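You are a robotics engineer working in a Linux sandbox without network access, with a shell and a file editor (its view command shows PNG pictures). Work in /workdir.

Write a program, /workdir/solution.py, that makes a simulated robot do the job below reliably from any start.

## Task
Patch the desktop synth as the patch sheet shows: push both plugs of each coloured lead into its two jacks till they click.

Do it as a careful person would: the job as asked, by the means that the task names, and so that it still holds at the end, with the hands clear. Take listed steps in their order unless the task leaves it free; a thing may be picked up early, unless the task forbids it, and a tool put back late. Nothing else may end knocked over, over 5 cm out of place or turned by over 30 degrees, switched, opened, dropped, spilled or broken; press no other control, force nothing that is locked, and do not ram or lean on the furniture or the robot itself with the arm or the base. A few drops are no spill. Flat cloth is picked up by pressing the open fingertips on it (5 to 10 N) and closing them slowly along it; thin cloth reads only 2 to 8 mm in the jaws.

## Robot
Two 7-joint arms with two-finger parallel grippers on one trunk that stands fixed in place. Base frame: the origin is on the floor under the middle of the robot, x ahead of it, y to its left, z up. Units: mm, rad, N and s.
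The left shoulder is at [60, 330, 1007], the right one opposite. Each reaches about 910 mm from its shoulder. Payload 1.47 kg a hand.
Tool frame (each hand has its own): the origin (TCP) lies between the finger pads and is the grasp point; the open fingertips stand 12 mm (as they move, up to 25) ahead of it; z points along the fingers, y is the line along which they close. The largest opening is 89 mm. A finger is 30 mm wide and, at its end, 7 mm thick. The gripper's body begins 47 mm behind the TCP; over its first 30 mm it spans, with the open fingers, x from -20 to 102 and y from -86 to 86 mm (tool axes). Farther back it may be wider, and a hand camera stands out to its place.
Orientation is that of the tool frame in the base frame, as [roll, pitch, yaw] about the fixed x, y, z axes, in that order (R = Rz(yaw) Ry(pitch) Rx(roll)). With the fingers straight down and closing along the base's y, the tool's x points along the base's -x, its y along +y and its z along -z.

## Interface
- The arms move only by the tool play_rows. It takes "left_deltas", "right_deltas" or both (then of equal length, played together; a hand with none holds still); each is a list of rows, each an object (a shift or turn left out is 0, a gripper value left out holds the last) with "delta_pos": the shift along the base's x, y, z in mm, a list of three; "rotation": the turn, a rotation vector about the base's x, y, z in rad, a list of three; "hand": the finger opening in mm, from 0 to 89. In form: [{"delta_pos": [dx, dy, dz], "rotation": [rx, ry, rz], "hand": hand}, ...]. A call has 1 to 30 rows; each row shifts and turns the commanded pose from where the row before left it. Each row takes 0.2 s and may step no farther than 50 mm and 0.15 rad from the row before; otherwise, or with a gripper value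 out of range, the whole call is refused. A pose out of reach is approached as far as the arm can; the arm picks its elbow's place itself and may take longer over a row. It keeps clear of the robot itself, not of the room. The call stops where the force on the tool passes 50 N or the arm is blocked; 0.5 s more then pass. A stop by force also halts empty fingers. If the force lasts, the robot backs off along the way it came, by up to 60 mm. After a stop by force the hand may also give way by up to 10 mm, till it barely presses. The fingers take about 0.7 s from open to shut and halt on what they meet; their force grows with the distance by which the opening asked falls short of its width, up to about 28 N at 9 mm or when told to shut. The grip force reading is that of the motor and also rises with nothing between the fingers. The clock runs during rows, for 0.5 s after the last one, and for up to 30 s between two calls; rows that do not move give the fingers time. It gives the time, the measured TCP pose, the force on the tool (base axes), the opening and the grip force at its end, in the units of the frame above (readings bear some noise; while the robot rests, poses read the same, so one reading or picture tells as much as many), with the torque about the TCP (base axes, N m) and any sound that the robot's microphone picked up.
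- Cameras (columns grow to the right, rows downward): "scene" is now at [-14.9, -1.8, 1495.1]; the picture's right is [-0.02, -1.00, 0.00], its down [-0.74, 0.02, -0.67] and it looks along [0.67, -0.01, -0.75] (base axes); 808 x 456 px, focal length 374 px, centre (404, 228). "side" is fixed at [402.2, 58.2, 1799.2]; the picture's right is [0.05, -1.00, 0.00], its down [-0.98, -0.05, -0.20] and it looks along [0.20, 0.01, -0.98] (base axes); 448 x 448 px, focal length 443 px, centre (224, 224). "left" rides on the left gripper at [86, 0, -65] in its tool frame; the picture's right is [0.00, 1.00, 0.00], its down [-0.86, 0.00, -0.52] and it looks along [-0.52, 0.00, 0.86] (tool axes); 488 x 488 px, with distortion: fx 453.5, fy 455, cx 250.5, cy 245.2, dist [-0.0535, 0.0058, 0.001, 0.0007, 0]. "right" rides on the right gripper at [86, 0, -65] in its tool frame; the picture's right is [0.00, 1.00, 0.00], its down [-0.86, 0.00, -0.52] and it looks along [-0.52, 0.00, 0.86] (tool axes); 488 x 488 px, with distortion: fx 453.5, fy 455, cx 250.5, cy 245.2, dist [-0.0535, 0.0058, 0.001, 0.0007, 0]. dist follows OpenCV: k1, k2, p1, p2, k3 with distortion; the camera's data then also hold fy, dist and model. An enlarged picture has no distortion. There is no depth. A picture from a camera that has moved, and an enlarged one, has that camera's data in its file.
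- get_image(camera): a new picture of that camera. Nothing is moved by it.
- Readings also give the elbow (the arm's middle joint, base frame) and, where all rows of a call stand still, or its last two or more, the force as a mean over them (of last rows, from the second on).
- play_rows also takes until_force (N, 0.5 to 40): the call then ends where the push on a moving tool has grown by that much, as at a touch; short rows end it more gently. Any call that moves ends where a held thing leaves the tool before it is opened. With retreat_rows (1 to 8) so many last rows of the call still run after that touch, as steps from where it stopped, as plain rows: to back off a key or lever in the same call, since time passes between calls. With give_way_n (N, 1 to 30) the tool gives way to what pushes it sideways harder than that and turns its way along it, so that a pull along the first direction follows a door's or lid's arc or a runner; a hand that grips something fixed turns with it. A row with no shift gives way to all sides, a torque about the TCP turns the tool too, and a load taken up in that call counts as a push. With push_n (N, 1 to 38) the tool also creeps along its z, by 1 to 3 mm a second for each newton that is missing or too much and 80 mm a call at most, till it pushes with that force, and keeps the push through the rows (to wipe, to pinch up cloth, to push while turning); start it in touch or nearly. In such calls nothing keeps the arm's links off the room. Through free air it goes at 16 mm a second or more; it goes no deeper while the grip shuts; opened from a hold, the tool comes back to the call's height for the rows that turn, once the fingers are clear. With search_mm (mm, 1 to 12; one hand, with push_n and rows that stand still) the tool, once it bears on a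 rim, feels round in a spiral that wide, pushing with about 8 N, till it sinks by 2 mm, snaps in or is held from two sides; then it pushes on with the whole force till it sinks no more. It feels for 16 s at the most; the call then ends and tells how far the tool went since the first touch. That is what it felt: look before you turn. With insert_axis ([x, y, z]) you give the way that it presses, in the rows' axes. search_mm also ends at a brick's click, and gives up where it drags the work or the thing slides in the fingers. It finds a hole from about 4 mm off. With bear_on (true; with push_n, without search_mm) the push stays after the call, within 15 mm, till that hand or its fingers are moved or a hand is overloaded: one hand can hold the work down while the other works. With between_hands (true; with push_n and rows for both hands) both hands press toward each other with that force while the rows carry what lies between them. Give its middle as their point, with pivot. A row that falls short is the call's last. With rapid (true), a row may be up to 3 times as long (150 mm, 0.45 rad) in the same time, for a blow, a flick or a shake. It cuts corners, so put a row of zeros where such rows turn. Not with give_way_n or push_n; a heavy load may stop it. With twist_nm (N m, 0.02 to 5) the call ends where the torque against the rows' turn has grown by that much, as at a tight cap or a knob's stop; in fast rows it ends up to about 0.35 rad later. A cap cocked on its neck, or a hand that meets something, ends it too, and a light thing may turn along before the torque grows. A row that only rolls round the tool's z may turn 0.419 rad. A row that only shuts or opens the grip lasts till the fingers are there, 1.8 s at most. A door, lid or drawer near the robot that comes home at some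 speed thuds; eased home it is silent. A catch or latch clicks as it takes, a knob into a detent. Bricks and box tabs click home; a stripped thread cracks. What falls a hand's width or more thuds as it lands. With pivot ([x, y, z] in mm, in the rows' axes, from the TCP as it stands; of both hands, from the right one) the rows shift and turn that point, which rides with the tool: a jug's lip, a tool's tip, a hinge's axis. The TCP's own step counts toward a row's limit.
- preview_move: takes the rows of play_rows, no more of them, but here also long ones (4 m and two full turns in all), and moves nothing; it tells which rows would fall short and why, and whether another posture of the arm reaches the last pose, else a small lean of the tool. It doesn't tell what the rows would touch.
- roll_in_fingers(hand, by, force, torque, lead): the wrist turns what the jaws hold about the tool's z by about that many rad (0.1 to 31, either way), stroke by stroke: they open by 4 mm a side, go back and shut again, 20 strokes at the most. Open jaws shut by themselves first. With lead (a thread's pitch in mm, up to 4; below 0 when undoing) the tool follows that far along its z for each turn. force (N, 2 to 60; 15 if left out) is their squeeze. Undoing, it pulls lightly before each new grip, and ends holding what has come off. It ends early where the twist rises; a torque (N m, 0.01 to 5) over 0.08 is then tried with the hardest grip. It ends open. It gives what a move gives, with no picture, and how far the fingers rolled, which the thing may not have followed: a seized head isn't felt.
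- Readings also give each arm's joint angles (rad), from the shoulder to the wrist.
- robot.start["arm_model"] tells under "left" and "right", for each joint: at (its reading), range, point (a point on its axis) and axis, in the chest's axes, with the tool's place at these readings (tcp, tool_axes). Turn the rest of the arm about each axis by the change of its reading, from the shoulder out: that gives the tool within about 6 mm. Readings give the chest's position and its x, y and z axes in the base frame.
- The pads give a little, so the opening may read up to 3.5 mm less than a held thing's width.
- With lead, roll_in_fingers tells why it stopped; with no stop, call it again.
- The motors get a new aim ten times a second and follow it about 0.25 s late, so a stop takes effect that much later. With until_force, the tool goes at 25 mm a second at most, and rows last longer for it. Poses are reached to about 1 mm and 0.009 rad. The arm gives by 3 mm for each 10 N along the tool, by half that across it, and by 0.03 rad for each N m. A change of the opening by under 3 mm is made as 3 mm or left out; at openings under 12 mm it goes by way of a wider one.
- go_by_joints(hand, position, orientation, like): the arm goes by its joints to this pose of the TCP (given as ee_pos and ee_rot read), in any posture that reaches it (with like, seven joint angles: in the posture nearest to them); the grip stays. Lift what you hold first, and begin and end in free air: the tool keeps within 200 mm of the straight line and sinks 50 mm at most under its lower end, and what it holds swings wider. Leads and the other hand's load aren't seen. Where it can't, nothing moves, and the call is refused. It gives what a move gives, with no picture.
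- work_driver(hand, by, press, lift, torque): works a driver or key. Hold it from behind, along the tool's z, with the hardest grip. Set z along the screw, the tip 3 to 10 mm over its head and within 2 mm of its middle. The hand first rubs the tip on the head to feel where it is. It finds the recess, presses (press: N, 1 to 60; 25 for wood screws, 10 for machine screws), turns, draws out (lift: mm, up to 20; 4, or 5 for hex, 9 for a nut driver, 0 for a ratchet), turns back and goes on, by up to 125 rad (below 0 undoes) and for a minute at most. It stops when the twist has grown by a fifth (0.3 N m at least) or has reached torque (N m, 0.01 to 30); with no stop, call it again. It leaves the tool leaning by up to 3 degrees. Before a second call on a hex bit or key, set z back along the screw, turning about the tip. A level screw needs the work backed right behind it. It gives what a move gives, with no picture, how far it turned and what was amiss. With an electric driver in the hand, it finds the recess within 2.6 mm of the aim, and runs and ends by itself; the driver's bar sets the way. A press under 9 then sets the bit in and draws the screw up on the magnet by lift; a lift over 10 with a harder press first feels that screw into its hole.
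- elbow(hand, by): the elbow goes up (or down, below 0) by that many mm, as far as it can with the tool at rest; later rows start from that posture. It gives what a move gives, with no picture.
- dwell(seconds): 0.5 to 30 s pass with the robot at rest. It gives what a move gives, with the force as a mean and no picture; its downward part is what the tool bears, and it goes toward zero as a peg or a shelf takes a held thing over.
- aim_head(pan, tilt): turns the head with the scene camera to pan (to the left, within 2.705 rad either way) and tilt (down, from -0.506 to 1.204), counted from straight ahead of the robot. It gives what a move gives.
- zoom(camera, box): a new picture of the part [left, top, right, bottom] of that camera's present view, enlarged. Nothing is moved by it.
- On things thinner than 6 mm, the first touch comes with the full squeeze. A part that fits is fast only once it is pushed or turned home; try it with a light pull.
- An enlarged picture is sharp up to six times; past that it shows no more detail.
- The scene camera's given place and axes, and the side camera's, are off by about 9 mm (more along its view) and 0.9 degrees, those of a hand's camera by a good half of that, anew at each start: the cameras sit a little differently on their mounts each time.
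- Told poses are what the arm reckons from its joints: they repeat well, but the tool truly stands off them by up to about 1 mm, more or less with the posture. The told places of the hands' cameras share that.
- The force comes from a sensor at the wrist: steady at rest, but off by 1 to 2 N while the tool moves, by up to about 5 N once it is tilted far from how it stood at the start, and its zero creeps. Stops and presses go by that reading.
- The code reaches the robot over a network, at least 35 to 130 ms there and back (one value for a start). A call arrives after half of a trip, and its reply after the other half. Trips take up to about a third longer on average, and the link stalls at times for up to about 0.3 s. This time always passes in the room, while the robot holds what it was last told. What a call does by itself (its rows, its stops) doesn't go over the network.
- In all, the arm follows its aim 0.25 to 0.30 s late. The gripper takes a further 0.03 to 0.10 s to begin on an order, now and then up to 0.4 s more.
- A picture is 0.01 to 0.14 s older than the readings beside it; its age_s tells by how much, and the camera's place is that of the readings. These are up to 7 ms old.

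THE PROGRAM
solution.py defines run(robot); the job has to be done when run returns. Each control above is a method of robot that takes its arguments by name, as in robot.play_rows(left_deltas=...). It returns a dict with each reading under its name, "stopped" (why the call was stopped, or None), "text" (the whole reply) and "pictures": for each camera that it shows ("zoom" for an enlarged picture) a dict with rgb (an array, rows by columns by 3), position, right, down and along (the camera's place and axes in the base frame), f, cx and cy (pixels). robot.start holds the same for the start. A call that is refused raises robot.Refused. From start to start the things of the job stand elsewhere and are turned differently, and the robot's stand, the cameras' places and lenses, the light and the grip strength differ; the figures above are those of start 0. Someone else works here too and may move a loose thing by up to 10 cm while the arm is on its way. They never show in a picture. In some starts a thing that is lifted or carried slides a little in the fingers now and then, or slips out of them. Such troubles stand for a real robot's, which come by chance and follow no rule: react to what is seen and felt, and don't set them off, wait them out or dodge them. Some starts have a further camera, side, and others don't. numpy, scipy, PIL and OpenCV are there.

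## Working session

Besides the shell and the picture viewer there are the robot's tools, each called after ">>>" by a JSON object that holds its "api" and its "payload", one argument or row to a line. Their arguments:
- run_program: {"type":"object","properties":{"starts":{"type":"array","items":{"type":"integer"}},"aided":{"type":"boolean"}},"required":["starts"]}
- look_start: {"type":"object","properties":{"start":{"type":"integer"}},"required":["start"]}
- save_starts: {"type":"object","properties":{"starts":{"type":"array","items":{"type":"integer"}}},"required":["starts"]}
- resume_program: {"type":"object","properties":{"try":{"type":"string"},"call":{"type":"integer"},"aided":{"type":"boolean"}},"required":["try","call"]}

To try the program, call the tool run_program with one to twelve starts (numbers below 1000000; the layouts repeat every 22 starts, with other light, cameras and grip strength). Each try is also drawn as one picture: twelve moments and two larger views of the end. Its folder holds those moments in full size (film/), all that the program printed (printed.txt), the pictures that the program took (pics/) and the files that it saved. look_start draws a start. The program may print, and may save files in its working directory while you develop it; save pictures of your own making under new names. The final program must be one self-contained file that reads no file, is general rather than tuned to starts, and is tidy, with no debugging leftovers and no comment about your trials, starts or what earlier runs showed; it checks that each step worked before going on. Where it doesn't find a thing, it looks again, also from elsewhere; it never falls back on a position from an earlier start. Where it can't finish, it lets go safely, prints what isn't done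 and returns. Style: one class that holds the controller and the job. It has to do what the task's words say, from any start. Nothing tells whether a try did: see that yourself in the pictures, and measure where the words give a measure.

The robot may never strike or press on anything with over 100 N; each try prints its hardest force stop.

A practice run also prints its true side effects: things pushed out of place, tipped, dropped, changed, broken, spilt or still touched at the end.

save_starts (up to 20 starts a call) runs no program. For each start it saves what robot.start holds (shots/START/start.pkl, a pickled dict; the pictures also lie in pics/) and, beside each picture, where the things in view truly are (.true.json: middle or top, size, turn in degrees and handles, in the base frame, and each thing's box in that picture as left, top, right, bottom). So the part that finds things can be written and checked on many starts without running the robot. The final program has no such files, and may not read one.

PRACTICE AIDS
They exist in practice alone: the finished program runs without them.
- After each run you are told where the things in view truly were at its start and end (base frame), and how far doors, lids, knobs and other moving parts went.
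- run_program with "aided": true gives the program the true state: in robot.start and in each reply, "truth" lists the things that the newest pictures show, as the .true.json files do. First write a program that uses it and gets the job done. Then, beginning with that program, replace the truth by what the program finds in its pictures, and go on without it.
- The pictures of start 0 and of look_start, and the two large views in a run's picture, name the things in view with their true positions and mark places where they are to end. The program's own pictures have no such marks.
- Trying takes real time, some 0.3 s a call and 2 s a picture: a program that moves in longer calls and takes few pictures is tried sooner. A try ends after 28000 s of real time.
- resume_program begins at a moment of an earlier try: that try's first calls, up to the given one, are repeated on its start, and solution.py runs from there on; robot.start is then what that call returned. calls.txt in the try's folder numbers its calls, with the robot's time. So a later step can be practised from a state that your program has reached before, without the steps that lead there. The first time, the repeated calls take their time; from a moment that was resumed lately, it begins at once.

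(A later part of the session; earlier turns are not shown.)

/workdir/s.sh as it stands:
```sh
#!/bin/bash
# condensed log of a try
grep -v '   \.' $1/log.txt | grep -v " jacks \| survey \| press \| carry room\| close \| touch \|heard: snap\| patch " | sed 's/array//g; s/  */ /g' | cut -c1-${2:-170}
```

View /workdir/v/a.png

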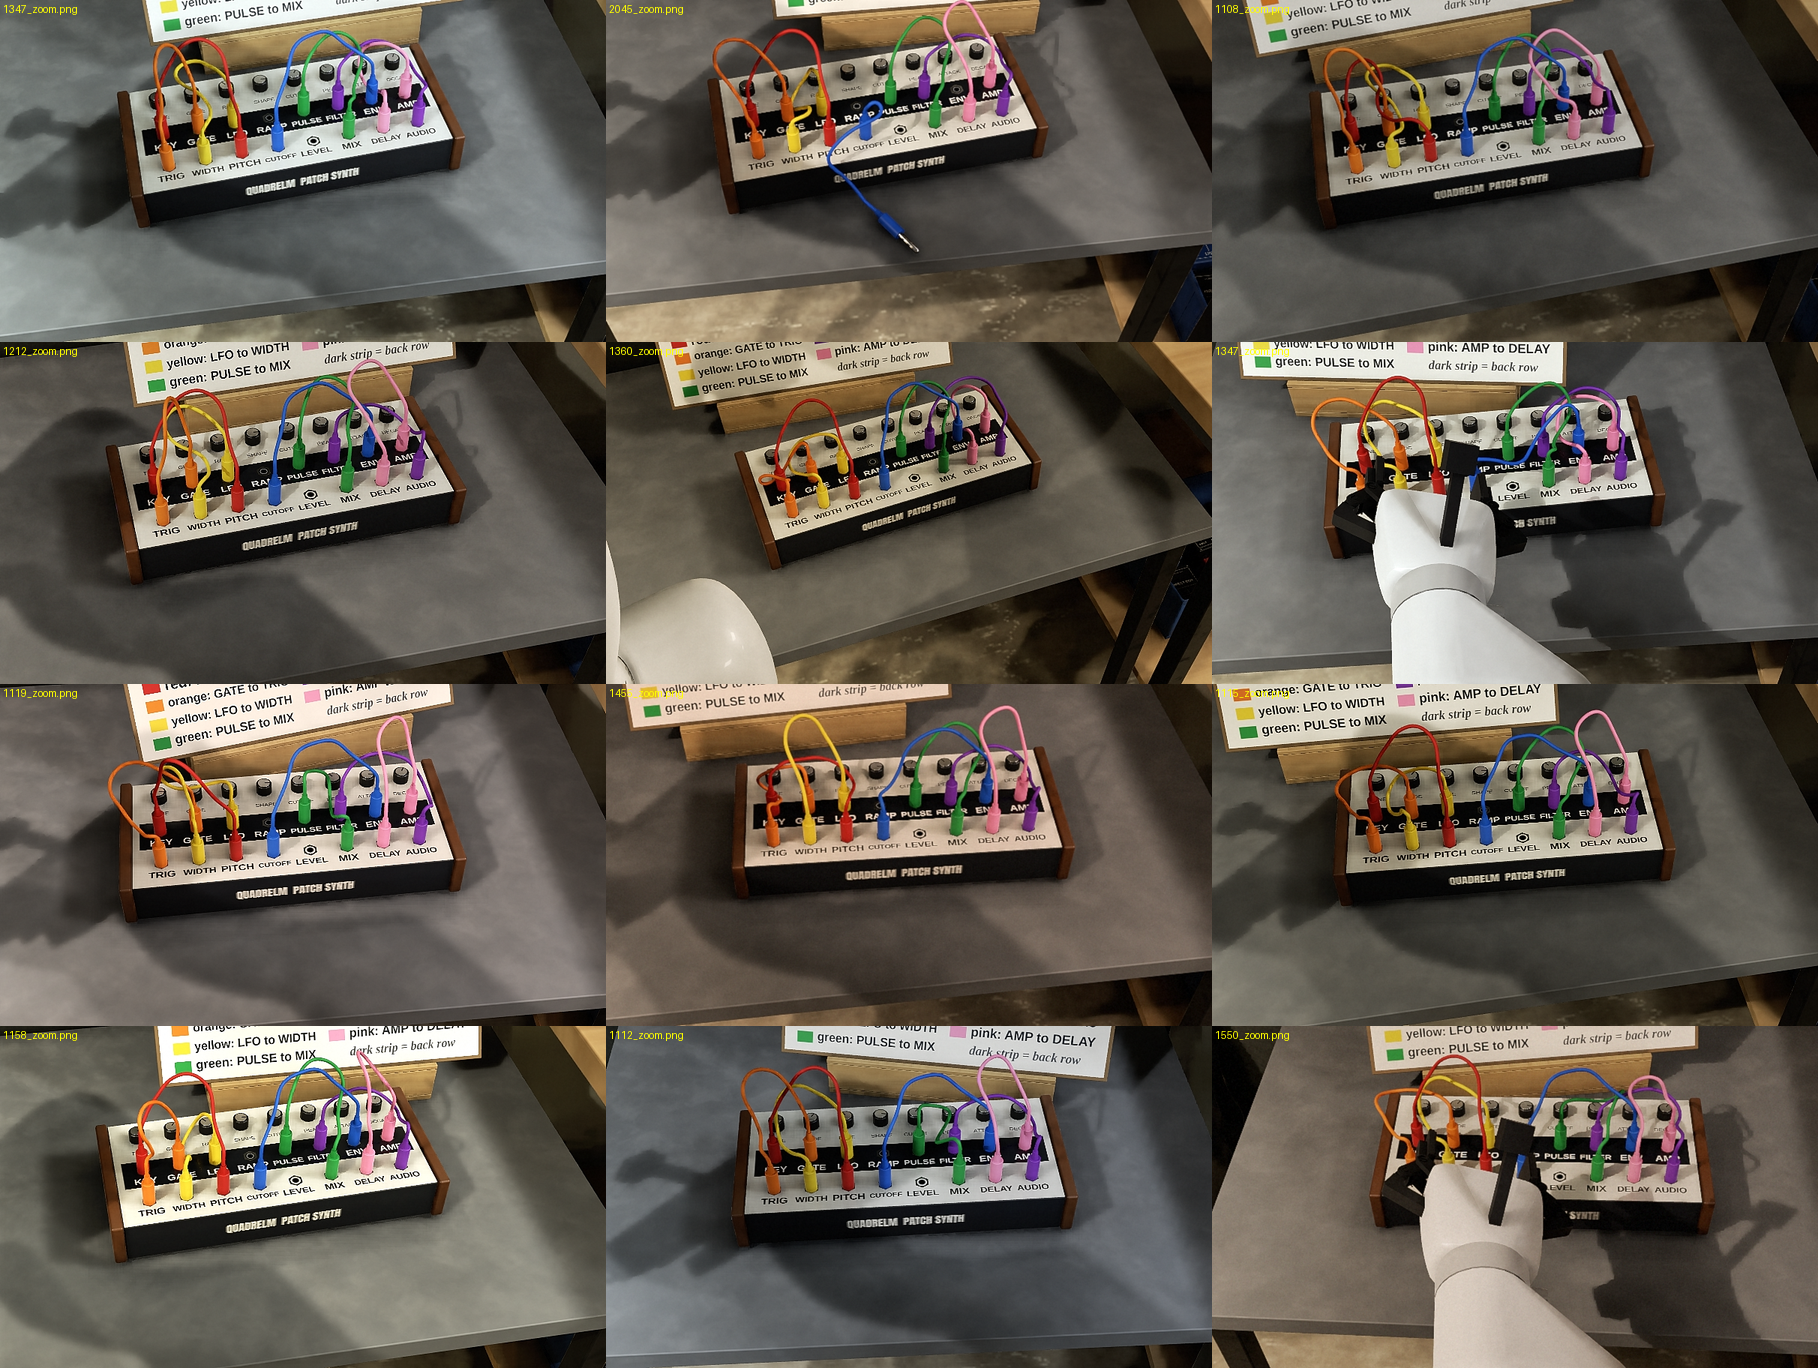

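```bash
cd /workdir && ./s.sh runs/026_start39 190 | grep -n "====" | head -40; ./s.sh runs/026_start39 190 | awk '$1>1480 && $1<1900' | head -80
```

```text
7: 89.6 #68 ==== purple 7
24: 192.2 #131 ==== purple 13
43: 305.9 #206 ==== yellow 1
59: 401.9 #267 ==== yellow 10
74: 501.6 #330 ==== green 5
91: 617.0 #408 ==== green 12
106: 724.1 #473 ==== red 2
126: 833.6 #546 ==== red 8
140: 938.3 #610 ==== orange 0
157: 1045.2 #678 ==== orange 9
172: 1150.0 #747 ==== pink 6
193: 1253.7 #814 ==== pink 15
209: 1358.1 #883 ==== blue 3
220: 1412.2 #914 ==== blue 3
238: 1509.7 #976 ==== blue 14
249: 1551.1 #1002 ==== blue 14
259: 1599.2 #1028 ==== blue 14
269: 1645.6 #1055 ==== blue 14
279: 1693.2 #1082 ==== blue 14
289: 1744.1 #1109 ==== blue 14
299: 1791.4 #1135 ==== blue 14
309: 1839.4 #1161 ==== blue 14
319: 1887.5 #1187 ==== inspection 0
344: 1937.6 #1224 ==== blue 14
355: 1984.4 #1250 ==== blue 14
365: 2032.8 #1277 ==== blue 14
375: 2079.8 #1303 ==== blue 14
385: 2129.4 #1330 ==== blue 14
395: 2178.2 #1357 ==== blue 14
405: 2226.9 #1384 ==== blue 14
415: 2275.3 #1411 ==== blue 14
425: 2322.5 #1436 ==== inspection 0
450: 2369.5 #1472 ==== blue 14
461: 2416.4 #1497 ==== blue 14
471: 2463.6 #1523 ==== blue 14
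481: 2510.6 #1549 ==== blue 14
491: 2557.5 #1574 ==== blue 14
501: 2605.2 #1600 ==== blue 14
511: 2652.9 #1626 ==== blue 14
521: 2701.1 #1652 ==== blue 14
 1486.4 #955 peck 0.0 0.0 28.7 [0.7 0. 0.3] 0.0
 1489.6 #958 peck -1.5 0.0 29.0 [0.5 0.1 0.2] 0.0
 1492.8 #961 peck 0.0 -1.5 29.39 [0.1 0.5 0.3] 0.0
 1496.6 #964 peck 1.0 1.5 19.4 [-0.4 0.1 2. ] 0.0
 1509.7 #976 ==== blue 14
 1514.7 #980 sight 0.8 0.8
 1514.7 #980 follow [4, 11, 14] [-0.22 -0.28 0. -0.02]
 1524.7 #986 found blue [(1.0, ([ 83.2, -45.1, -50.4]), ([ 0.36, -0.93, -0. ])), (0.89, ([ 53. , -60.6, -7.4]), ([-0.22, 0.1 , 0.97]))]
 1528.3 #989 found blue [(0.98, ([ 83.3, -45.2, -50.4]), ([ 0.36, -0.93, 0. ]))]
 1528.3 #989 found blue [(0.96, ([ 83.8, -45. , -50.9]), ([ 0.36, -0.93, -0. ]))]
 1528.3 #989 confirmed blue 0.99 [ 83.27 -45.19 -50.42] [ 0.36 -0.93 -0. ] 1
 1528.3 #989 confirmed blue 0.64 [ 50.21 -62.16 -2.96] [-0.22 0.06 0.97] 1
 1528.3 #989 plan right shift 6.02 [ 83.27 -45.19 -50.42] [-0.78 -0.57 0.25] None None 16.0 False
 1528.3 #990 REFUSED [ 1.15 0.07 -0.29 2.52 -1.8 0.73 1.9 ] [ 0.03 0.14 0.16 2.72 -0.49 -1.05 0.12]
 1543.7 #998 drag 2.7 [ -0. -60. 0.] 51.0
 1551.1 #1002 ==== blue 14
 1556.8 #1006 sight 0.8 0.8
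 1556.8 #1006 follow [4, 11, 14] [-0.14 -0.08 0. -0.07]
 1567.3 #1012 found blue [(1.0, ([ 85. , -137. , -50.2]), ([-0.7 , -0.71, -0. ]))]
 1570.1 #1015 found blue [(1.0, ([ 84.9, -137.1, -50.6]), ([-0.7 , -0.71, -0. ]))]
 1570.1 #1015 found blue [(1.0, ([ 85.3, -136.9, -51.2]), ([-0.7 , -0.71, 0. ]))]
 1570.1 #1015 confirmed blue 1.0 [ 84.97 -137.05 -50.48] [-0.71 -0.71 -0. ] 1
 1570.1 #1015 plan right shift 0.0 [ 84.97 -137.05 -50.48] [-0. -0. 1.] [-19. 0. 18.3] 90.0 24.0 False
 1582.8 #1023 grip 13.6 [-19.26 -0. 18.28] -90.01 25.5
 1582.8 #1023 lay at [ -7.41 -111.34 -51. ] [-0.32 -0.95 0. ]
 1599.2 #1028 ==== blue 14
 1605.9 #1033 sight 0.79 0.79
 1605.9 #1033 follow [4, 11, 14] [-0.21 -0.21 0. -0.06]
 1616.4 #1039 found blue [(1.0, ([ 1.3, -126.5, -49.8]), ([-0.82, -0.58, 0. ]))]
 1619.9 #1042 found blue [(1.0, ([ 1.1, -126.6, -50.6]), ([-0.82, -0.58, -0. ]))]
 1619.9 #1042 found blue [(1.0, ([ 1.8, -126.2, -51.6]), ([-0.82, -0.58, -0. ]))]
 1619.9 #1042 confirmed blue 1.0 [ 1.19 -126.55 -50.53] [-0.82 -0.58 -0. ] 1
 1619.9 #1042 plan right shift 0.0 [ 1.19 -126.55 -50.53] [-0. -0. 1.] [-19. 0. 18.3] 90.0 24.0 False
 1632.4 #1050 grip 13.9 [-19.61 -0. 18.56] -90.0 25.5
 1632.4 #1050 lay at [ -7.41 -111.34 -51. ] [-0.32 -0.95 0. ]
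 1645.6 #1055 ==== blue 14
 1653.1 #1060 sight 0.79 0.79
 1653.1 #1060 follow [4, 11, 14] [-0.3 -0.22 0. -0.06]
 1663.7 #1066 found blue [(1.0, ([ -4.3, -122.2, -49.8]), ([-0.84, -0.55, -0. ]))]
 1667.1 #1069 found blue [(1.0, ([ -4.3, -122.2, -50.1]), ([-0.84, -0.54, -0. ]))]
 1667.1 #1069 found blue [(1.0, ([ -4.2, -122.1, -50.3]), ([-0.84, -0.54, -0. ])), (0.63, ([-24.2, -8.3, 13.3]), ([ 0.66, -0.07, -0.75]))]
 1667.1 #1069 confirmed blue 1.0 [ -4.28 -122.21 -50.02] [-0.84 -0.55 -0. ] 1
 1667.1 #1069 plan right shift 0.0 [ -4.28 -122.21 -50.02] [-0. -0. 1.] [-19. 0. 18.3] 90.0 24.0 False
 1679.7 #1077 grip 13.6 [-19.55 0. 18.38] -89.76 25.5
 1679.7 #1077 lay at [ -7.41 -111.34 -51. ] [-0.32 -0.95 0. ]
 1693.2 #1082 ==== blue 14
 1699.9 #1087 sight 0.79 0.79
 1699.9 #1087 follow [4, 11, 14] [-0.19 -0.17 0. -0.02]
 1710.5 #1093 found blue [(1.0, ([ -5.9, -120.4, -49.3]), ([-0.85, -0.53, -0. ]))]
 1713.9 #1096 found blue [(1.0, ([ -6. , -120.6, -50.2]), ([-0.85, -0.53, 0. ]))]
 1713.9 #1096 found blue [(1.0, ([ -5.3, -120.1, -51.5]), ([-0.85, -0.53, -0. ]))]
 1713.9 #1096 confirmed blue 1.0 [ -5.95 -120.51 -50.21] [-0.85 -0.53 0. ] 1
 1713.9 #1096 plan right shift 0.0 [ -5.95 -120.51 -50.21] [0. 0. 1.] [-17.52 0. 17.61] 102.0 24.0 False
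 1726.0 #1104 grip 13.6 [-18.06 0. 17.64] -101.98 27.0
 1726.0 #1104 lay at [-46. -72. -34.] [-0.71 0.12 -0.69]
 1744.1 #1109 ==== blue 14
 1752.1 #1114 sight 0.79 0.79
 1752.1 #1114 follow [4, 11, 14] [-0.12 -0.16 0. -0.13]
 1761.8 #1120 found blue [(1.0, ([ 3.5, -114.4, -49.6]), ([-0.8 , -0.58, -0.13]))]
 1764.6 #1123 found blue [(1.0, ([ 3.4, -114.5, -50.5]), ([-0.8 , -0.58, -0.14]))]
 1764.6 #1123 found blue [(1.0, ([ 3.3, -115.1, -49.1]), ([-0.84, -0.54, -0. ]))]
 1764.6 #1123 confirmed blue 1.0 [ 3.44 -114.54 -50.43] [-0.8 -0.58 -0.14] 1
 1764.6 #1123 plan right shift 0.0 [ 3.44 -114.54 -50.43] [-0.11 -0.08 0.99] [-19. 0. 19.5] 90.0 24.0 False
 1778.2 #1130 grip 13.6 [-18.47 0. 17.03] -89.35 26.5
 1778.2 #1130 lay at [ -7.41 -111.34 -51. ] [-0.32 -0.95 0. ]
 1791.4 #1135 ==== blue 14
 1798.3 #1140 sight 0.79 0.79
 1798.3 #1140 follow [4, 11, 14] [-0.24 -0.15 0. 0.05]
 1808.8 #1146 found blue [(1.0, ([ -6. , -114.2, -49.8]), ([-0.84, -0.51, -0.16]))]
 1812.2 #1149 found blue [(1.0, ([ -6.2, -114.3, -50.6]), ([-0.84, -0.52, -0.15]))]
 1812.2 #1149 found blue [(1.0, ([ -5.4, -113.6, -52.1]), ([-0.84, -0.52, -0.17]))]
 1812.2 #1149 confirmed blue 1.0 [ -6.14 -114.21 -50.55] [-0.84 -0.52 -0.15] 1
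 1812.2 #1149 plan right shift 0.0 [ -6.14 -114.21 -50.55] [-0.13 -0.08 0.99] [-19. -0. 19.5] 90.0 24.0 False
 1825.5 #1156 grip 13.9 [-19.74 -0. 16.64] -90.42 25.5
 1825.5 #1156 lay at [ -7.41 -111.34 -51. ] [-0.32 -0.95 0. ]
 1839.4 #1161 ==== blue 14
 1846.2 #1166 sight 0.79 0.79
 1846.2 #1166 follow [4, 11, 14] [-0.31 -0.17 0. -0.12]
 1856.7 #1172 found blue [(1.0, ([ -4.6, -111.9, -50.2]), ([-0.81, -0.56, -0.16]))]
 1860.3 #1175 found blue [(1.0, ([ -4.6, -111.8, -50.4]), ([-0.81, -0.56, -0.15]))]
```

```bash
cd /workdir && awk '$1>1955' runs/026_start27/log.txt | sed 's/array//g; s/  */ /g' | cut -c1-200 | head -60; echo; grep -n -i "stop" runs/026_start39/log.txt | head; grep -n -i "stop" runs/026_start35/log.txt | grep -v "sweep\|grown\|touch" | cut -c1-220 | head -20; cat src/y_dbg.py
```

```text
 1956.9 #1221 . l 0 joints off [-0.4 0.11 -0.06] F [-0.1, 0.2, -0.4] q [ 0.46 -0.16 0.01 2.4 0.01 0.01 -0.01] []
 1958.7 #1222 . l 3 {} off [-0.19 0.11 0.24] F [-0.1, 0.2, -0.4] q [ 0.46 -0.16 0.01 2.4 0.01 0.01 -0.01] []
 1959.9 #1224 sight 0.79 0.79
 1959.9 #1224 follow [4, 11] [-0.05 0.36 0. 0.08]
 1962.0 #1225 . l 0 joints off [-0.17 -0.21 0.16] F [0.2, 0.2, -0.3] q [ 1.24 0.4 -0.61 2.54 0.52 -0.74 -0.15] []
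 1966.8 #1228 . l 0 joints off [-0.14 -0.29 -0.16] F [0.2, 0.4, -0.4] q [ 2.11 1.76 -1.25 2.07 2.85 -0.09 -1.29] []
 1969.9 #1231 . l 2 {} off [ 0.22 0.91 -0.06] F [0.1, 0.3, -0.7] q [ 2.12 1.67 -1.31 2.14 2.66 -0.06 -1.21] []
 1971.9 #1232 NOTE l 2 {} off [ 0.08 0.32 -39.86] F [0.3, 0.5, -0.4] q [ 2.12 1.66 -1.32 2.14 2.65 -0.06 -1.21] ["left hand out of reach, approached as far as the arm can: row 1 (row 1: the arm would 
 1973.5 #1233 NOTE l 2 {} off [ -0.05 0.01 -38.5 ] F [0.3, 0.5, -0.4] q [ 2.13 1.64 -1.32 2.15 2.64 -0.05 -1.22] ["left hand out of reach, approached as far as the arm can: row 1 (row 1: the arm would
 1975.1 #1234 NOTE l 2 {} off [ -0.25 0.01 -40. ] F [0.2, 0.0, -0.7] q [ 2.13 1.63 -1.33 2.15 2.63 -0.05 -1.22] ["left hand out of reach, approached as far as the arm can: row 1 (row 1: the arm would 
 1975.1 #1234 detour -7.69 2
 1975.1 #1234 SETBACK in look
 1975.1 #1234 inspect red 2 1.0 [-0.27 -0.59 0.44] False
 1975.1 #1234 inspect red 8 0.97 [-0.1 -0.55 -0.1 ] False
 1975.1 #1234 inspect orange 0 0.95 [ 0.05 -0.69 0.47] False
 1975.1 #1234 inspect orange 9 0.99 [-0.22 -0.48 -0.24] False
 1975.1 #1234 inspect yellow 1 1.0 [-0.04 -0.74 0.47] False
 1975.1 #1234 inspect yellow 10 0.61 [-0.52 -0.14 -0.33] False
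 1975.1 #1234 inspect blue 3 0.92 [-0.21 -0.28 0.26] False
 1975.1 #1234 PROUD set() 0.26
 1977.8 #1235 NOTE l 2 {} off [ 0.15 -0.19 -42.9 ] F [0.1, 0.4, -0.6] q [ 2.13 1.63 -1.34 2.15 2.62 -0.05 -1.22] ["left hand out of reach, approached as far as the arm can: row 1 (row 1: the arm would
 1979.4 #1236 NOTE l 2 {} off [ -0.05 0.01 -45.1 ] F [-0.1, 0.4, -0.4] q [ 2.13 1.63 -1.34 2.15 2.62 -0.05 -1.22] ["left hand out of reach, approached as far as the arm can: row 1 (row 1: the arm woul
 1981.0 #1237 NOTE l 2 {} off [ -0.05 0.01 -45.1 ] F [0.1, 0.1, -0.5] q [ 2.13 1.63 -1.34 2.15 2.62 -0.05 -1.22] ["left hand out of reach, approached as far as the arm can: row 1 (row 1: the arm would
 1982.7 #1238 NOTE l 2 {} off [ -0.05 0.01 -45. ] F [0.1, 0.3, -0.4] q [ 2.13 1.63 -1.34 2.15 2.62 -0.05 -1.22] ["left hand out of reach, approached as far as the arm can: row 1 (row 1: the arm would 
 1982.7 #1238 detour -11.13 2
 1982.7 #1238 ==== inspection 0
 1982.7 #1238 detour 29.42 2
 1984.4 #1239 NOTE l 0 joints off [-19.8 -22.15 79.72] F [0.0, 0.2, -0.2] q [ 2.13 1.63 -1.34 2.15 2.62 -0.05 -1.21] stopped (left hand): the arm was blocked (arm near the robot's body); the commanded
 1984.4 #1239 SETBACK in look
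 1984.4 #1239 detour 26.85 2
 1987.9 #1240 . l 0 joints off [-0. -0.13 -0.24] F [-0.3, 0.1, 0.1] q [ 1.25 0.46 -0.61 1.67 1.28 0.58 -0.6 ] []
 1991.0 #1241 . l 0 joints off [-0.01 -0.73 0.19] F [-0.1, 0.3, -0.2] q [ 0.54 0.02 -0.08 1.88 0. 0.57 0. ] []
 1992.2 #1242 . l 3 {} off [-0.03 -0.58 -0.01] F [0.1, 0.1, -0.1] q [ 0.54 0.04 -0.08 1.97 0.01 0.46 -0. ] []
 1993.4 #1244 sight 0.78 0.78
 1993.4 #1244 follow [4, 11] [-0.33 0.26 0. -0.22]
 1995.9 #1245 . l 0 joints off [ 0.22 -0.12 0.39] F [-0.1, 0.0, -0.2] q [ 1.34 0.27 -0.68 2.53 0.64 -0.66 -0.34] []
 1997.1 #1246 . l 3 {} off [-0.59 -0.63 -0.42] F [0.0, 0.3, -0.2] q [ 1.24 0.4 -0.61 2.54 0.51 -0.75 -0.15] []
 2002.1 #1249 . l 0 joints off [-0.14 -0.69 0.14] F [0.2, 0.5, -0.5] q [ 2.11 1.75 -1.25 2.08 2.81 -0.08 -1.25] []
 2005.3 #1252 . l 2 {} off [ 0.02 -0.19 -0.46] F [-0.1, 0.5, -0.5] q [ 2.13 1.66 -1.3 2.15 2.61 -0.05 -1.16] []
 2006.9 #1253 NOTE l 2 {} off [ 0.07 0.12 -39.56] F [0.1, 0.2, -0.4] q [ 2.13 1.65 -1.31 2.15 2.6 -0.05 -1.16] ["left hand out of reach, approached as far as the arm can: row 1 (row 1: the arm would m
 2008.6 #1254 NOTE l 2 {} off [ 0.15 0.11 -39.7 ] F [0.3, 0.5, -0.4] q [ 2.13 1.64 -1.32 2.15 2.59 -0.04 -1.16] ["left hand out of reach, approached as far as the arm can: row 1 (row 1: the arm would 
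 2010.3 #1255 NOTE l 2 {} off [ -0.05 -0.19 -39.1 ] F [0.1, 0.5, -0.7] q [ 2.13 1.63 -1.33 2.16 2.58 -0.04 -1.17] ["left hand out of reach, approached as far as the arm can: row 1 (row 1: the arm woul
 2010.3 #1255 detour -10.37 2
 2010.3 #1255 SETBACK in look
 2010.3 #1255 inspect red 2 1.0 [-0.23 -0.51 0.44] False
 2010.3 #1255 inspect red 8 0.96 [-0.06 -0.8 0.07] False
 2010.3 #1255 inspect orange 0 0.95 [ 0.09 -0.71 0.69] False
 2010.3 #1255 inspect orange 9 0.97 [-0.21 -0.58 -0.24] False
 2010.3 #1255 inspect yellow 1 1.0 [ 0.02 -0.85 0.84] False
 2010.3 #1255 inspect yellow 10 0.6 [-0.58 -0.12 -0.28] False
 2010.3 #1255 inspect blue 3 0.93 [-0.16 -0.28 0.52] False
 2010.3 #1255 PROUD set() 0.44
 2013.0 #1256 NOTE l 2 {} off [ 0.05 0.11 -44. ] F [0.3, 0.5, -0.6] q [ 2.13 1.62 -1.33 2.16 2.58 -0.04 -1.17] ["left hand out of reach, approached as far as the arm can: row 1 (row 1: the arm would m
 2014.6 #1257 NOTE l 2 {} off [ -0.05 0.01 -45.1 ] F [0.2, 0.5, -0.5] q [ 2.13 1.62 -1.33 2.16 2.58 -0.04 -1.17] ["left hand out of reach, approached as far as the arm can: row 1 (row 1: the arm would
 2016.2 #1258 NOTE l 2 {} off [ -0.05 0.01 -45. ] F [0.0, 0.4, -0.5] q [ 2.13 1.62 -1.33 2.16 2.58 -0.04 -1.17] ["left hand out of reach, approached as far as the arm can: row 1 (row 1: the arm would 
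 2017.8 #1259 NOTE l 2 {} off [ -0.05 0.01 -45. ] F [-0.1, 0.6, -0.5] q [ 2.13 1.62 -1.33 2.16 2.58 -0.04 -1.17] ["left hand out of reach, approached as far as the arm can: row 1 (row 1: the arm would
 2017.8 #1259 detour -11.39 2
 2017.8 #1259 ==== inspection 0
 2017.8 #1259 detour 27.29 2
 2017.8 #1260 REFUSED [ 2.13 1.62 -1.33 2.16 2.58 -0.04 -1.17] [ 1.29 0.38 -0.67 2.28 1.29 -0.02 -0.58]

79:  122.7 #88    . r 7 {'until_force': 3} off [-0.62 -0.26  3.  ] F [0.3, 0.1, 0.3] q [0.4  0.5  0.12 2.07 0.5  0.49 1.58] stopped in row 7 (right hand): the force on the tool changed by as much as was asked; the  []
91:  144.7 #97    . r 8 {'until_force': 3.5} off [0.5  0.73 7.77] F [-0.7, 0.0, 0.7] q [ 1.58  1.4  -1.22  2.43  0.17 -0.47  1.4 ] stopped in row 7 (right hand): the force on the tool changed by as much as was asked; the  []
165:  239.1 #157    . r 9 {'until_force': 3.5} off [-0.18  0.6   8.19] F [-0.5, 0.1, 0.2] q [ 0.06  0.48  0.2   1.94 -2.67  0.29  2.67] stopped in row 7 (right hand): the force on the tool changed by as much as was asked; the  []
177:  264.4 #170    . r 7 {'until_force': 3.5} off [ 0.37 -0.65 11.22] F [-0.3, 0.2, 0.4] q [ 0.03  0.49  0.25  1.94 -2.59  0.31  2.57] stopped in row 5 (right hand): the force on the tool changed by as much as was asked; the  []
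181:  267.8 #173    . r 8 {'until_force': 3.5} off [ 0.45  0.36 11.12] F [-0.5, -0.2, 0.5] q [ 0.02  0.49  0.27  1.95 -2.6   0.32  2.58] stopped in row 5 (right hand): the force on the tool changed by as much as was asked; the  []
185:  270.9 #176    . r 8 {'until_force': 3.5} off [-0.35  0.51 11.02] F [-0.3, -0.1, 0.3] q [ 0.01  0.49  0.27  1.95 -2.6   0.32  2.58] stopped in row 5 (right hand): the force on the tool changed by as much as was asked; the  []
189:  274.3 #179    . r 8 {'until_force': 3.5} off [-0.26 -0.02  8.32] F [-0.5, -0.3, -0.2] q [-0.    0.5   0.29  1.96 -2.63  0.37  2.6 ] stopped in row 6 (right hand): the force on the tool changed by as much as was asked; the  []
193:  278.4 #182    . r 8 {'until_force': 3.5} off [-0.47 -1.09  2.13] F [-0.4, -0.4, 0.3] q [-0.02  0.52  0.31  1.97 -2.67  0.4   2.63] stopped in row 8 (right hand): the force on the tool changed by as much as was asked; the  []
253:  337.7 #225    . r 7 {'until_force': 3} off [-0.26  0.    2.61] F [0.2, 0.1, 0.0] q [-0.07  0.42  0.14  2.2   0.81  0.53  0.88] stopped in row 7 (right hand): the force on the tool changed by as much as was asked; the  []
264:  354.1 #233    . r 9 {'until_force': 3.5} off [ 0.37 -0.22  8.05] F [-0.4, -0.1, 0.3] q [ 1.57  1.26 -1.21  2.16 -0.21 -0.72  1.35] stopped in row 8 (right hand): the force on the tool changed by as much as was asked; the  []
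75:  113.2 #85    . l 7 {'until_force': 3} off [0.23 0.17 2.45] F [0.5, 0.3, 0.6] q [ 0.62  0.51 -0.05  2.   -0.42  0.75 -1.01] stopped in row 7 (left hand): the force on the tool changed by as much as was asked; the c [
87:  135.5 #94    . l 9 {'until_force': 3.5} off [0.29 0.06 6.03] F [0.5, 0.3, 0.6] q [ 1.59  1.42 -1.19  1.83  0.04 -0.49  1.29] stopped in row 9 (left hand): the force on the tool changed by as much as was asked; the c
99:  160.9 #107    . l 7 {'until_force': 3.5} off [-0.02  0.16  9.63] F [0.0, 0.6, -0.2] q [ 1.6   1.42 -1.19  1.86  0.04 -0.5   1.29] stopped in row 5 (left hand): the force on the tool changed by as much as was asked; 
169:  247.7 #159    . r 9 {'until_force': 3.5} off [-0.26  0.23  7.25] F [0.2, -0.7, 0.6] q [ 1.28  1.15 -1.2   1.94 -0.64 -0.64  1.53] stopped in row 8 (right hand): the force on the tool changed by as much as was asked
181:  273.8 #172    . r 7 {'until_force': 3.5} off [-0.28 -0.88  9.56] F [0.6, 0.5, 0.8] q [ 1.28  1.13 -1.17  1.93 -0.61 -0.61  1.5 ] stopped in row 5 (right hand): the force on the tool changed by as much as was asked;
185:  278.0 #175    . r 8 {'until_force': 3.5} off [0.29 0.96 9.75] F [1.9, 0.0, 0.5] q [ 1.27  1.1  -1.15  1.93 -0.65 -0.57  1.49] stopped in row 6 (right hand): the force on the tool changed by as much as was asked; th
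189:  281.3 #178    . r 8 {'until_force': 3.5} off [-0.32 -0.01 10.36] F [0.3, -0.3, 0.2] q [ 1.27  1.11 -1.16  1.93 -0.62 -0.6   1.48] stopped in row 5 (right hand): the force on the tool changed by as much as was asked
251:  346.7 #224    . l 7 {'until_force': 3} off [-0.29 -0.26  2.35] F [1.4, 0.3, -0.1] q [ 0.37  0.44 -0.06  2.1  -0.23  0.72  2.31] stopped in row 7 (left hand): the force on the tool changed by as much as was asked; t
258:  356.6 #228    . l 7 {'until_force': 3} off [0.18 0.08 4.24] F [1.1, 0.2, -0.4] q [ 0.66  0.83  0.05  1.41 -0.23  1.05  2.42] stopped in row 7 (left hand): the force on the tool changed by as much as was asked; the 
282:  396.5 #253    . r 7 {'until_force': 3} off [0.05 0.69 2.74] F [-0.2, -0.2, 0.1] q [ 0.7   0.77 -0.02  1.56 -0.43  1.07 -0.84] stopped in row 7 (right hand): the force on the tool changed by as much as was asked; th
293:  413.3 #261    . r 9 {'until_force': 3.5} off [-0.07 -0.73  6.42] F [1.0, -0.7, 0.6] q [ 0.82  0.74 -0.25  2.2   0.36 -0.86  0.09] stopped in row 8 (right hand): the force on the tool changed by as much as was asked
369:  512.0 #322    . r 8 {'until_force': 3.5} off [-0.61  0.89  7.35] F [0.1, -0.8, 1.1] q [ 1.32  1.19 -1.22  1.77 -0.82 -0.53  1.78] stopped in row 7 (right hand): the force on the tool changed by as much as was asked
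381:  536.4 #335    . r 7 {'until_force': 3.5} off [0.61 0.69 2.56] F [0.8, 0.3, -0.1] q [ 1.31  1.21 -1.23  1.79 -0.77 -0.57  1.75] stopped in row 7 (right hand): the force on the tool changed by as much as was asked; t
443:  596.8 #379    . r 7 {'until_force': 3} off [ 0.36 -0.15  2.5 ] F [0.2, -0.2, 0.8] q [0.02 0.54 0.09 1.97 0.42 0.69 1.2 ] stopped in row 7 (right hand): the force on the tool changed by as much as was asked; the  []
454:  615.0 #387    . r 9 {'until_force': 3.5} off [-0.42  0.29  8.  ] F [0.7, -0.6, 0.3] q [ 0.32  0.76  0.5   1.78 -2.53  0.8   2.45] stopped in row 8 (right hand): the force on the tool changed by as much as was asked
517:  710.4 #440    . l 9 {'until_force': 3.5} off [ 0.01 -0.1   8.32] F [1.1, 0.0, 0.9] q [ 1.29  1.15 -1.22  2.02 -0.59 -0.67  1.5 ] stopped in row 7 (left hand): the force on the tool changed by as much as was asked; 
529:  736.5 #453    . l 8 {'until_force': 3.5} off [-0.4  -0.6   0.64] F [1.1, -1.4, 0.5] q [ 1.27  1.19 -1.22  2.04 -0.54 -0.71  1.47] stopped in row 8 (left hand): the force on the tool changed by as much as was asked;
665:  908.3 #576    . l 7 {'until_force': 3} off [0.12 0.08 3.5 ] F [0.5, -0.4, -0.4] q [-0.08  1.11  0.04  0.89  0.11  1.31  0.07] stopped in row 7 (left hand): the force on the tool changed by as much as was asked; the
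677:  927.4 #585    . l 9 {'until_force': 3.5} off [-0.25  0.39  8.35] F [1.2, 0.3, -0.2] q [-0.46  1.23  0.91  2.26  0.03 -1.48 -0.85] stopped in row 7 (left hand): the force on the tool changed by as much as was asked;
689:  951.4 #598    . l 8 {'until_force': 3.5} off [ 0.76  0.49 10.11] F [0.8, 0.0, -0.3] q [-0.43  1.23  0.91  2.25  0.04 -1.48 -0.85] stopped in row 5 (left hand): the force on the tool changed by as much as was asked;
    def log(self, *items):  #dbg
        np.set_printoptions(precision=2, suppress=True, linewidth=200)  #dbg
        with open("log.txt", "a") as f:  #dbg
            print("%7.1f #%d" % (self.state["time_s"], CALLS[0]), *[round(float(i), 2) if isinstance(i, (float, np.floating)) else i for i in items], file=f)  #dbg
  #dbg
    def trace(self, hand, goal, rows, options):  #dbg
        notes = [l[:170] for l in self.state["text"].splitlines() if not l.startswith(("time_s", "left_", "right_", "chest", "head pan", "stopped in row", "stops so far", "left joints", "right joints"))]  #dbg
        odd = notes or (self.state["stopped"] and "until_force" not in options)  #dbg
        self.log("  NOTE" if odd else "   .", hand[0], rows, options, "off", self.reading(hand)[0] - goal, "F", self.state[hand + "_wrist_force"], "q", self.joints(hand), (self.state["stopped"] or "")[:90], notes)  #dbg
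  #dbg
```

```bash
cd /workdir && f(){ awk -v a=$2 -v b=$3 '$1>=a && $1<=b' runs/026_start$1/log.txt | grep -v '   \.' | sed 's/array//g; s/  */ /g' | cut -c1-${4:-150}; }; echo 31; f 31 280 350; echo 27; f 27 1385 1460; echo 29; f 29 965 1146
```

```text
31
 281.3 #191 peck -6.5 3.5 27.67 [-0.4 -0.5 0.1] -5.0
 284.6 #194 peck -6.5 2.0 27.6 [-0.2 -0.4 0.2] -5.0
 288.1 #197 peck -8.0 3.5 26.45 [ 0.2 0. -0.3] -6.5
 288.9 #198 press 26.31 [-0.3 0.4 3.5] 14.0 1
 289.7 #199 press 26.23 [0.1 0.9 6.4] 14.0 1
 290.5 #200 press 25.09 [2.6 1.3 7.2] 14.0 1
 295.4 #204 peck -9.0 2.5 24.44 [ 0. -0.2 0. ] -7.5
 296.2 #205 press 24.21 [-0.6 0.6 4. ] 14.0 1
 297.0 #206 press 23.47 [0.1 0.7 5.8] 13.5 1
 297.7 #207 press 22.65 [1.8 1.1 7.1] 13.5 1
 303.1 #211 peck -9.0 3.5 21.54 [ 0. -0.1 -0.2] -7.5
 303.8 #212 press 21.38 [-0.4 0. 2.9] 13.5 1
 304.6 #213 press 20.8 [0.9 0.7 5.5] 13.5 1
 305.4 #214 press 19.35 [2.2 1.3 7.4] 13.5 1
 306.2 #215 press 17.97 [3.2 1.8 8.9] 13.5 1
 307.0 #216 press 15.47 [3.5 2.1 9.3] 13.5 1
 307.8 #217 press 12.94 [ 3.8 2.5 10.6] 13.5 1
 308.6 #218 press 11.28 [ 4. 1.5 12.2] 13.5 1
 309.4 #219 press 8.88 [ 4.7 2.3 12.5] 13.5 1
 310.1 #220 press 6.39 [ 4.7 1.7 12.8] 13.5 1
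 310.9 #221 press 2.68 [ 5. 2.1 12.2] 13.5 1
 311.7 #222 press -1.56 [ 4.6 1.8 10.9] 13.5 1
 312.5 #223 press -5.69 [3.5 1.8 9.3] 13.5 1
 313.5 #224 standing grasp 33.95 29.5
 316.8 #227 top grip 0.0
 325.1 #230 SETBACK purple 13 the plug did not click
 325.1 #232 ==== purple 13
 330.2 #236 sight 0.85 0.85
 330.2 #236 follow [0, 1, 2, 3, 4, 5, 6, 10, 11, 12] [ 0.02 -0.06 0. -0.02]
 334.5 #239 detour 34.37 2
 347.4 #246 mend 0.19 [-0.54 -0.93 -0.48] True
 347.4 #246 SETBACK purple 13 the plug is not seen in its jack
 347.4 #248 ==== purple 13
27
 1386.0 #863 peck 0.0 1.5 26.0 [ 1.2 -0.8 1.5] 0.0
 1386.9 #864 press 25.1 [ 1.5 -0.8 3.5] 13.9 11
 1387.8 #865 press 23.8 [0.9 0.2 5.4] 13.9 11
 1388.7 #866 press 22.5 [0. 0.7 7.5] 13.9 11
 1393.6 #870 peck 0.5 1.0 25.19 [ 0.7 -0.6 1.8] 0.0
 1394.5 #871 press 23.96 [ 1.5 -0.7 2.9] 13.9 11
 1395.4 #872 press 22.64 [0.4 0.5 5.8] 13.9 11
 1396.3 #873 press 22.34 [ 0.6 -0.3 6.1] 13.9 11
 1397.2 #874 press 21.52 [-0.5 1.2 7.9] 13.9 11
 1402.2 #878 peck 1.0 1.5 23.81 [ 1.2 -0.8 1.3] 0.0
 1403.1 #879 press 22.47 [-1.1 -0.1 4.3] 13.9 11
 1404.0 #880 press 22.18 [ 0.2 -0.6 4.5] 13.9 11
 1404.8 #881 press 21.43 [-0.9 -0.3 5.7] 13.9 11
 1405.7 #882 press 21.18 [-0.7 0.2 6.7] 13.9 11
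 1406.6 #883 press 20.58 [-0.6 0.4 7.9] 13.9 11
 1408.4 #885 press 20.96 [-1. 0.1 6.5] 13.9 11
 1409.3 #886 press 20.58 [-1.3 0.5 8.9] 13.9 11
 1410.2 #887 press 20.11 [-2.6 1.4 11.9] 13.9 11
 1411.0 #888 press 19.55 [-0.4 -0.2 14.6] 13.9 11
 1411.9 #889 press 18.98 [-1.2 0.7 16.9] 13.9 11
 1413.2 #890 standing grasp 57.11 29.5
 1417.0 #893 top grip 13.9
 1420.0 #896 top grip 13.9
 1423.0 #899 top grip 13.9
 1431.0 #902 SETBACK blue 14 the plug did not click
 1431.0 #904 ==== blue 14
 1442.3 #910 sight 0.76 0.76
 1442.3 #910 follow [2, 4] [ 0.26 0.82 0. -0.34]
 1447.4 #914 detour 30.58 2
 1457.3 #921 mend 0.0 [-0. -0. -2.] True
 1457.3 #921 SETBACK blue 14 the plug is not seen in its jack
 1457.3 #923 ==== blue 14
29
 965.0 #614 peck -1.5 0.0 29.93 [ 0. -0.1 -0.2] 0.0
 968.3 #617 peck -0.5 -1.5 29.09 [ 0.3 -0.3 0.5] 0.0
 972.1 #620 peck 1.5 -2.0 22.68 [-0.4 0.4 0.7] 0.0
 972.9 #621 press 22.58 [-0.8 0.9 2.6] 13.1 8
 973.7 #622 press 22.58 [-0.6 0.8 4.5] 13.1 8
 974.5 #623 press 22.55 [-1.1 0.9 6.7] 13.1 8
 975.3 #624 press 22.54 [-1.4 1.1 7.9] 13.1 8
 979.9 #628 peck 2.5 -2.5 29.3 [-0.1 -0.2 0. ] 1.0
 983.1 #631 peck 1.0 -3.0 27.49 [ 0.3 0. -0.1] 0.0
 987.2 #634 peck 2.0 -1.0 22.75 [ 0.1 -0.5 0.8] 0.5
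 988.0 #635 press 22.69 [-0.2 0.1 3. ] 13.1 8
 988.7 #636 press 22.61 [-0.4 0.3 3.8] 13.1 8
 989.5 #637 press 22.62 [-0.7 0.7 6.1] 12.8 8
 990.3 #638 press 22.63 [-1.3 0.3 7.3] 12.8 8
 992.2 #640 NOTE l 2 {} off [ 0.8 -0.11 0.16] F [0.1, -0.9, 0.6] q [ 1.7 1.65 -1.14 1.7 1.09 -0.28 0.57] stopped in row 2 (left hand): the held thing 
 994.4 #642 SETBACK blue 3 the plug slipped out of the fingers
 1000.4 #647 ==== blue 3
 1005.1 #650 detour 25.93 2
 1018.0 #657 sight 0.85 0.85
 1018.0 #657 follow [1, 3, 4, 6, 14, 15] [0.02 0.03 0. 0.02]
 1028.5 #663 found blue [(0.97, ([ 33.4, -66. , -35.7]), ([-0.69, 0.19, -0.69]))]
 1031.6 #666 found blue [(0.97, ([ 33.5, -65.6, -36. ]), ([-0.68, 0.19, -0.71]))]
 1031.6 #666 found blue [(0.99, ([ 31.1, -69.2, -30.1]), ([-0.87, 0.34, -0.35])), (0.72, ([ 14.3, -89.2, 27.4]), ([-0.51, 0.35, 0.79]))]
 1031.6 #666 confirmed blue 0.96 [ 33.46 -65.89 -35.81] [-0.69 0.19 -0.7 ] 1
 1031.6 #666 plan right direct 0.68 [ 33.46 -65.89 -35.81] [-0.67 0.19 0.72] [-8.91 -0. 32.54] 57.0 24.0 False
 1037.6 #670 close 0.96 0.95 [ 0.57 0.01 -0.67] [ 0.02 -0. -0.02]
 1040.9 #672 touch 0.05 [ 1. -0.2 0. ]
 1041.8 #673 grip 14.1 [-8.99 0. 33.28] -55.35 14.5
 1041.8 #673 staging 1.69 70 [ 0.42 0.07 -0.91] [-0.64 -0.69 -0.35]
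 1041.8 #673 carry room 31.64 21
 1046.8 #674 carry room 25.59 14
 1051.4 #677 hover [1, 10, 11] [-0.07 0.36 0. ]
 1053.7 #679 gauge 21.88
 1057.3 #682 gauge 21.88
 1061.1 #685 gauge 1.57
 1065.1 #689 sweep stopped 300 [ 0.28 -4.64 39.65] [-4.2 -1.2 2. ]
 1067.1 #691 sweep stopped 0 [-1.1 -4.03 36.93] [-3.6 -0.7 0.3]
 1068.9 #693 sweep stopped 60 [-1.83 -4.15 32.23] [-4. -0.4 0.1]
 1072.4 #695 sweep stopped 120 [-13.57 -6.28 32.28] [-1.1 0.8 -0.8]
 1074.5 #697 sweep stopped 180 [-10.54 -8.72 32.69] [-1.6 1.1 -0.1]
 1076.5 #699 sweep stopped 240 [-11.06 -7.56 33.02] [-1. 0.7 -1. ]
 1080.5 #704 peck 0.0 0.0 32.99 [ 5.8 3. -4.8] 0.0
 1083.3 #707 peck -1.5 0.0 37.23 [ 5. 3.8 -4.3] 0.0
 1086.2 #710 peck -0.5 -1.5 40.11 [ 6. 3.2 -5.1] 0.0
 1089.6 #713 peck 3.0 0.0 38.98 [ 5.7 3.3 -4.5] 1.5
 1093.8 #716 peck -5.5 0.0 25.66 [ 6.8 2.8 -4.9] -4.0
 1094.6 #717 press 25.22 [ 4.8 1.6 -0.4] 14.1 8
 1095.4 #718 press 24.51 [4.3 0.8 3.1] 14.1 8
 1096.2 #719 press 23.8 [5.3 0.5 6.8] 14.1 8
 1096.9 #720 press 22.96 [5. 0.1 8.7] 14.1 8
 1101.8 #724 peck -6.0 0.0 22.75 [ 6.6 2.3 -5. ] -4.5
 1102.6 #725 press 22.55 [ 2.7 1.1 -2.6] 14.1 8
 1103.4 #726 press 22.59 [1. 0.7 0.5] 14.1 8
 1104.2 #727 press 22.64 [1.5 0.3 2. ] 14.1 8
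 1104.9 #728 press 22.5 [0.6 0.1 4.7] 14.1 8
 1105.7 #729 press 22.29 [0.3 0.1 5.7] 14.1 8
 1106.5 #730 press 22.34 [ 0.1 -0.1 7.2] 14.1 8
 1111.6 #734 peck -6.0 1.0 21.84 [ 7. 2.3 -4.7] -4.5
 1112.4 #735 press 21.46 [5.1 1.3 0. ] 14.1 8
 1113.2 #736 press 21.4 [0.4 0.5 4.5] 14.1 8
 1114.0 #737 press 21.11 [ 0.7 -0.4 7.7] 14.1 8
 1114.8 #738 press 20.4 [ 2.3 -0.1 10.3] 14.1 8
 1115.5 #739 press 17.34 [8.8 2.5 8.9] 14.1 8
 1116.3 #740 press 14.43 [12.3 2.3 6.8] 14.1 8
 1117.1 #741 press 2.05 [ 6.2 1.2 -2.4] 14.1 8
 1117.8 #742 standing grasp 50.5 29.5
 1121.2 #745 top grip 0.0
 1127.9 #748 SETBACK blue 3 the plug did not click
 1127.9 #750 ==== blue 3
 1133.3 #754 sight 0.83 0.83
 1133.3 #754 follow [1, 4, 6, 11, 14, 15] [ 0.05 -0.14 0. -0.03]
 1139.7 #760 detour 37.34 2
 1144.8 #764 mend 0.17 [ 0.26 1.08 22.35] True
 1144.8 #764 SETBACK blue 3 the plug is not seen in its jack
 1144.8 #766 ==== blue 3
```

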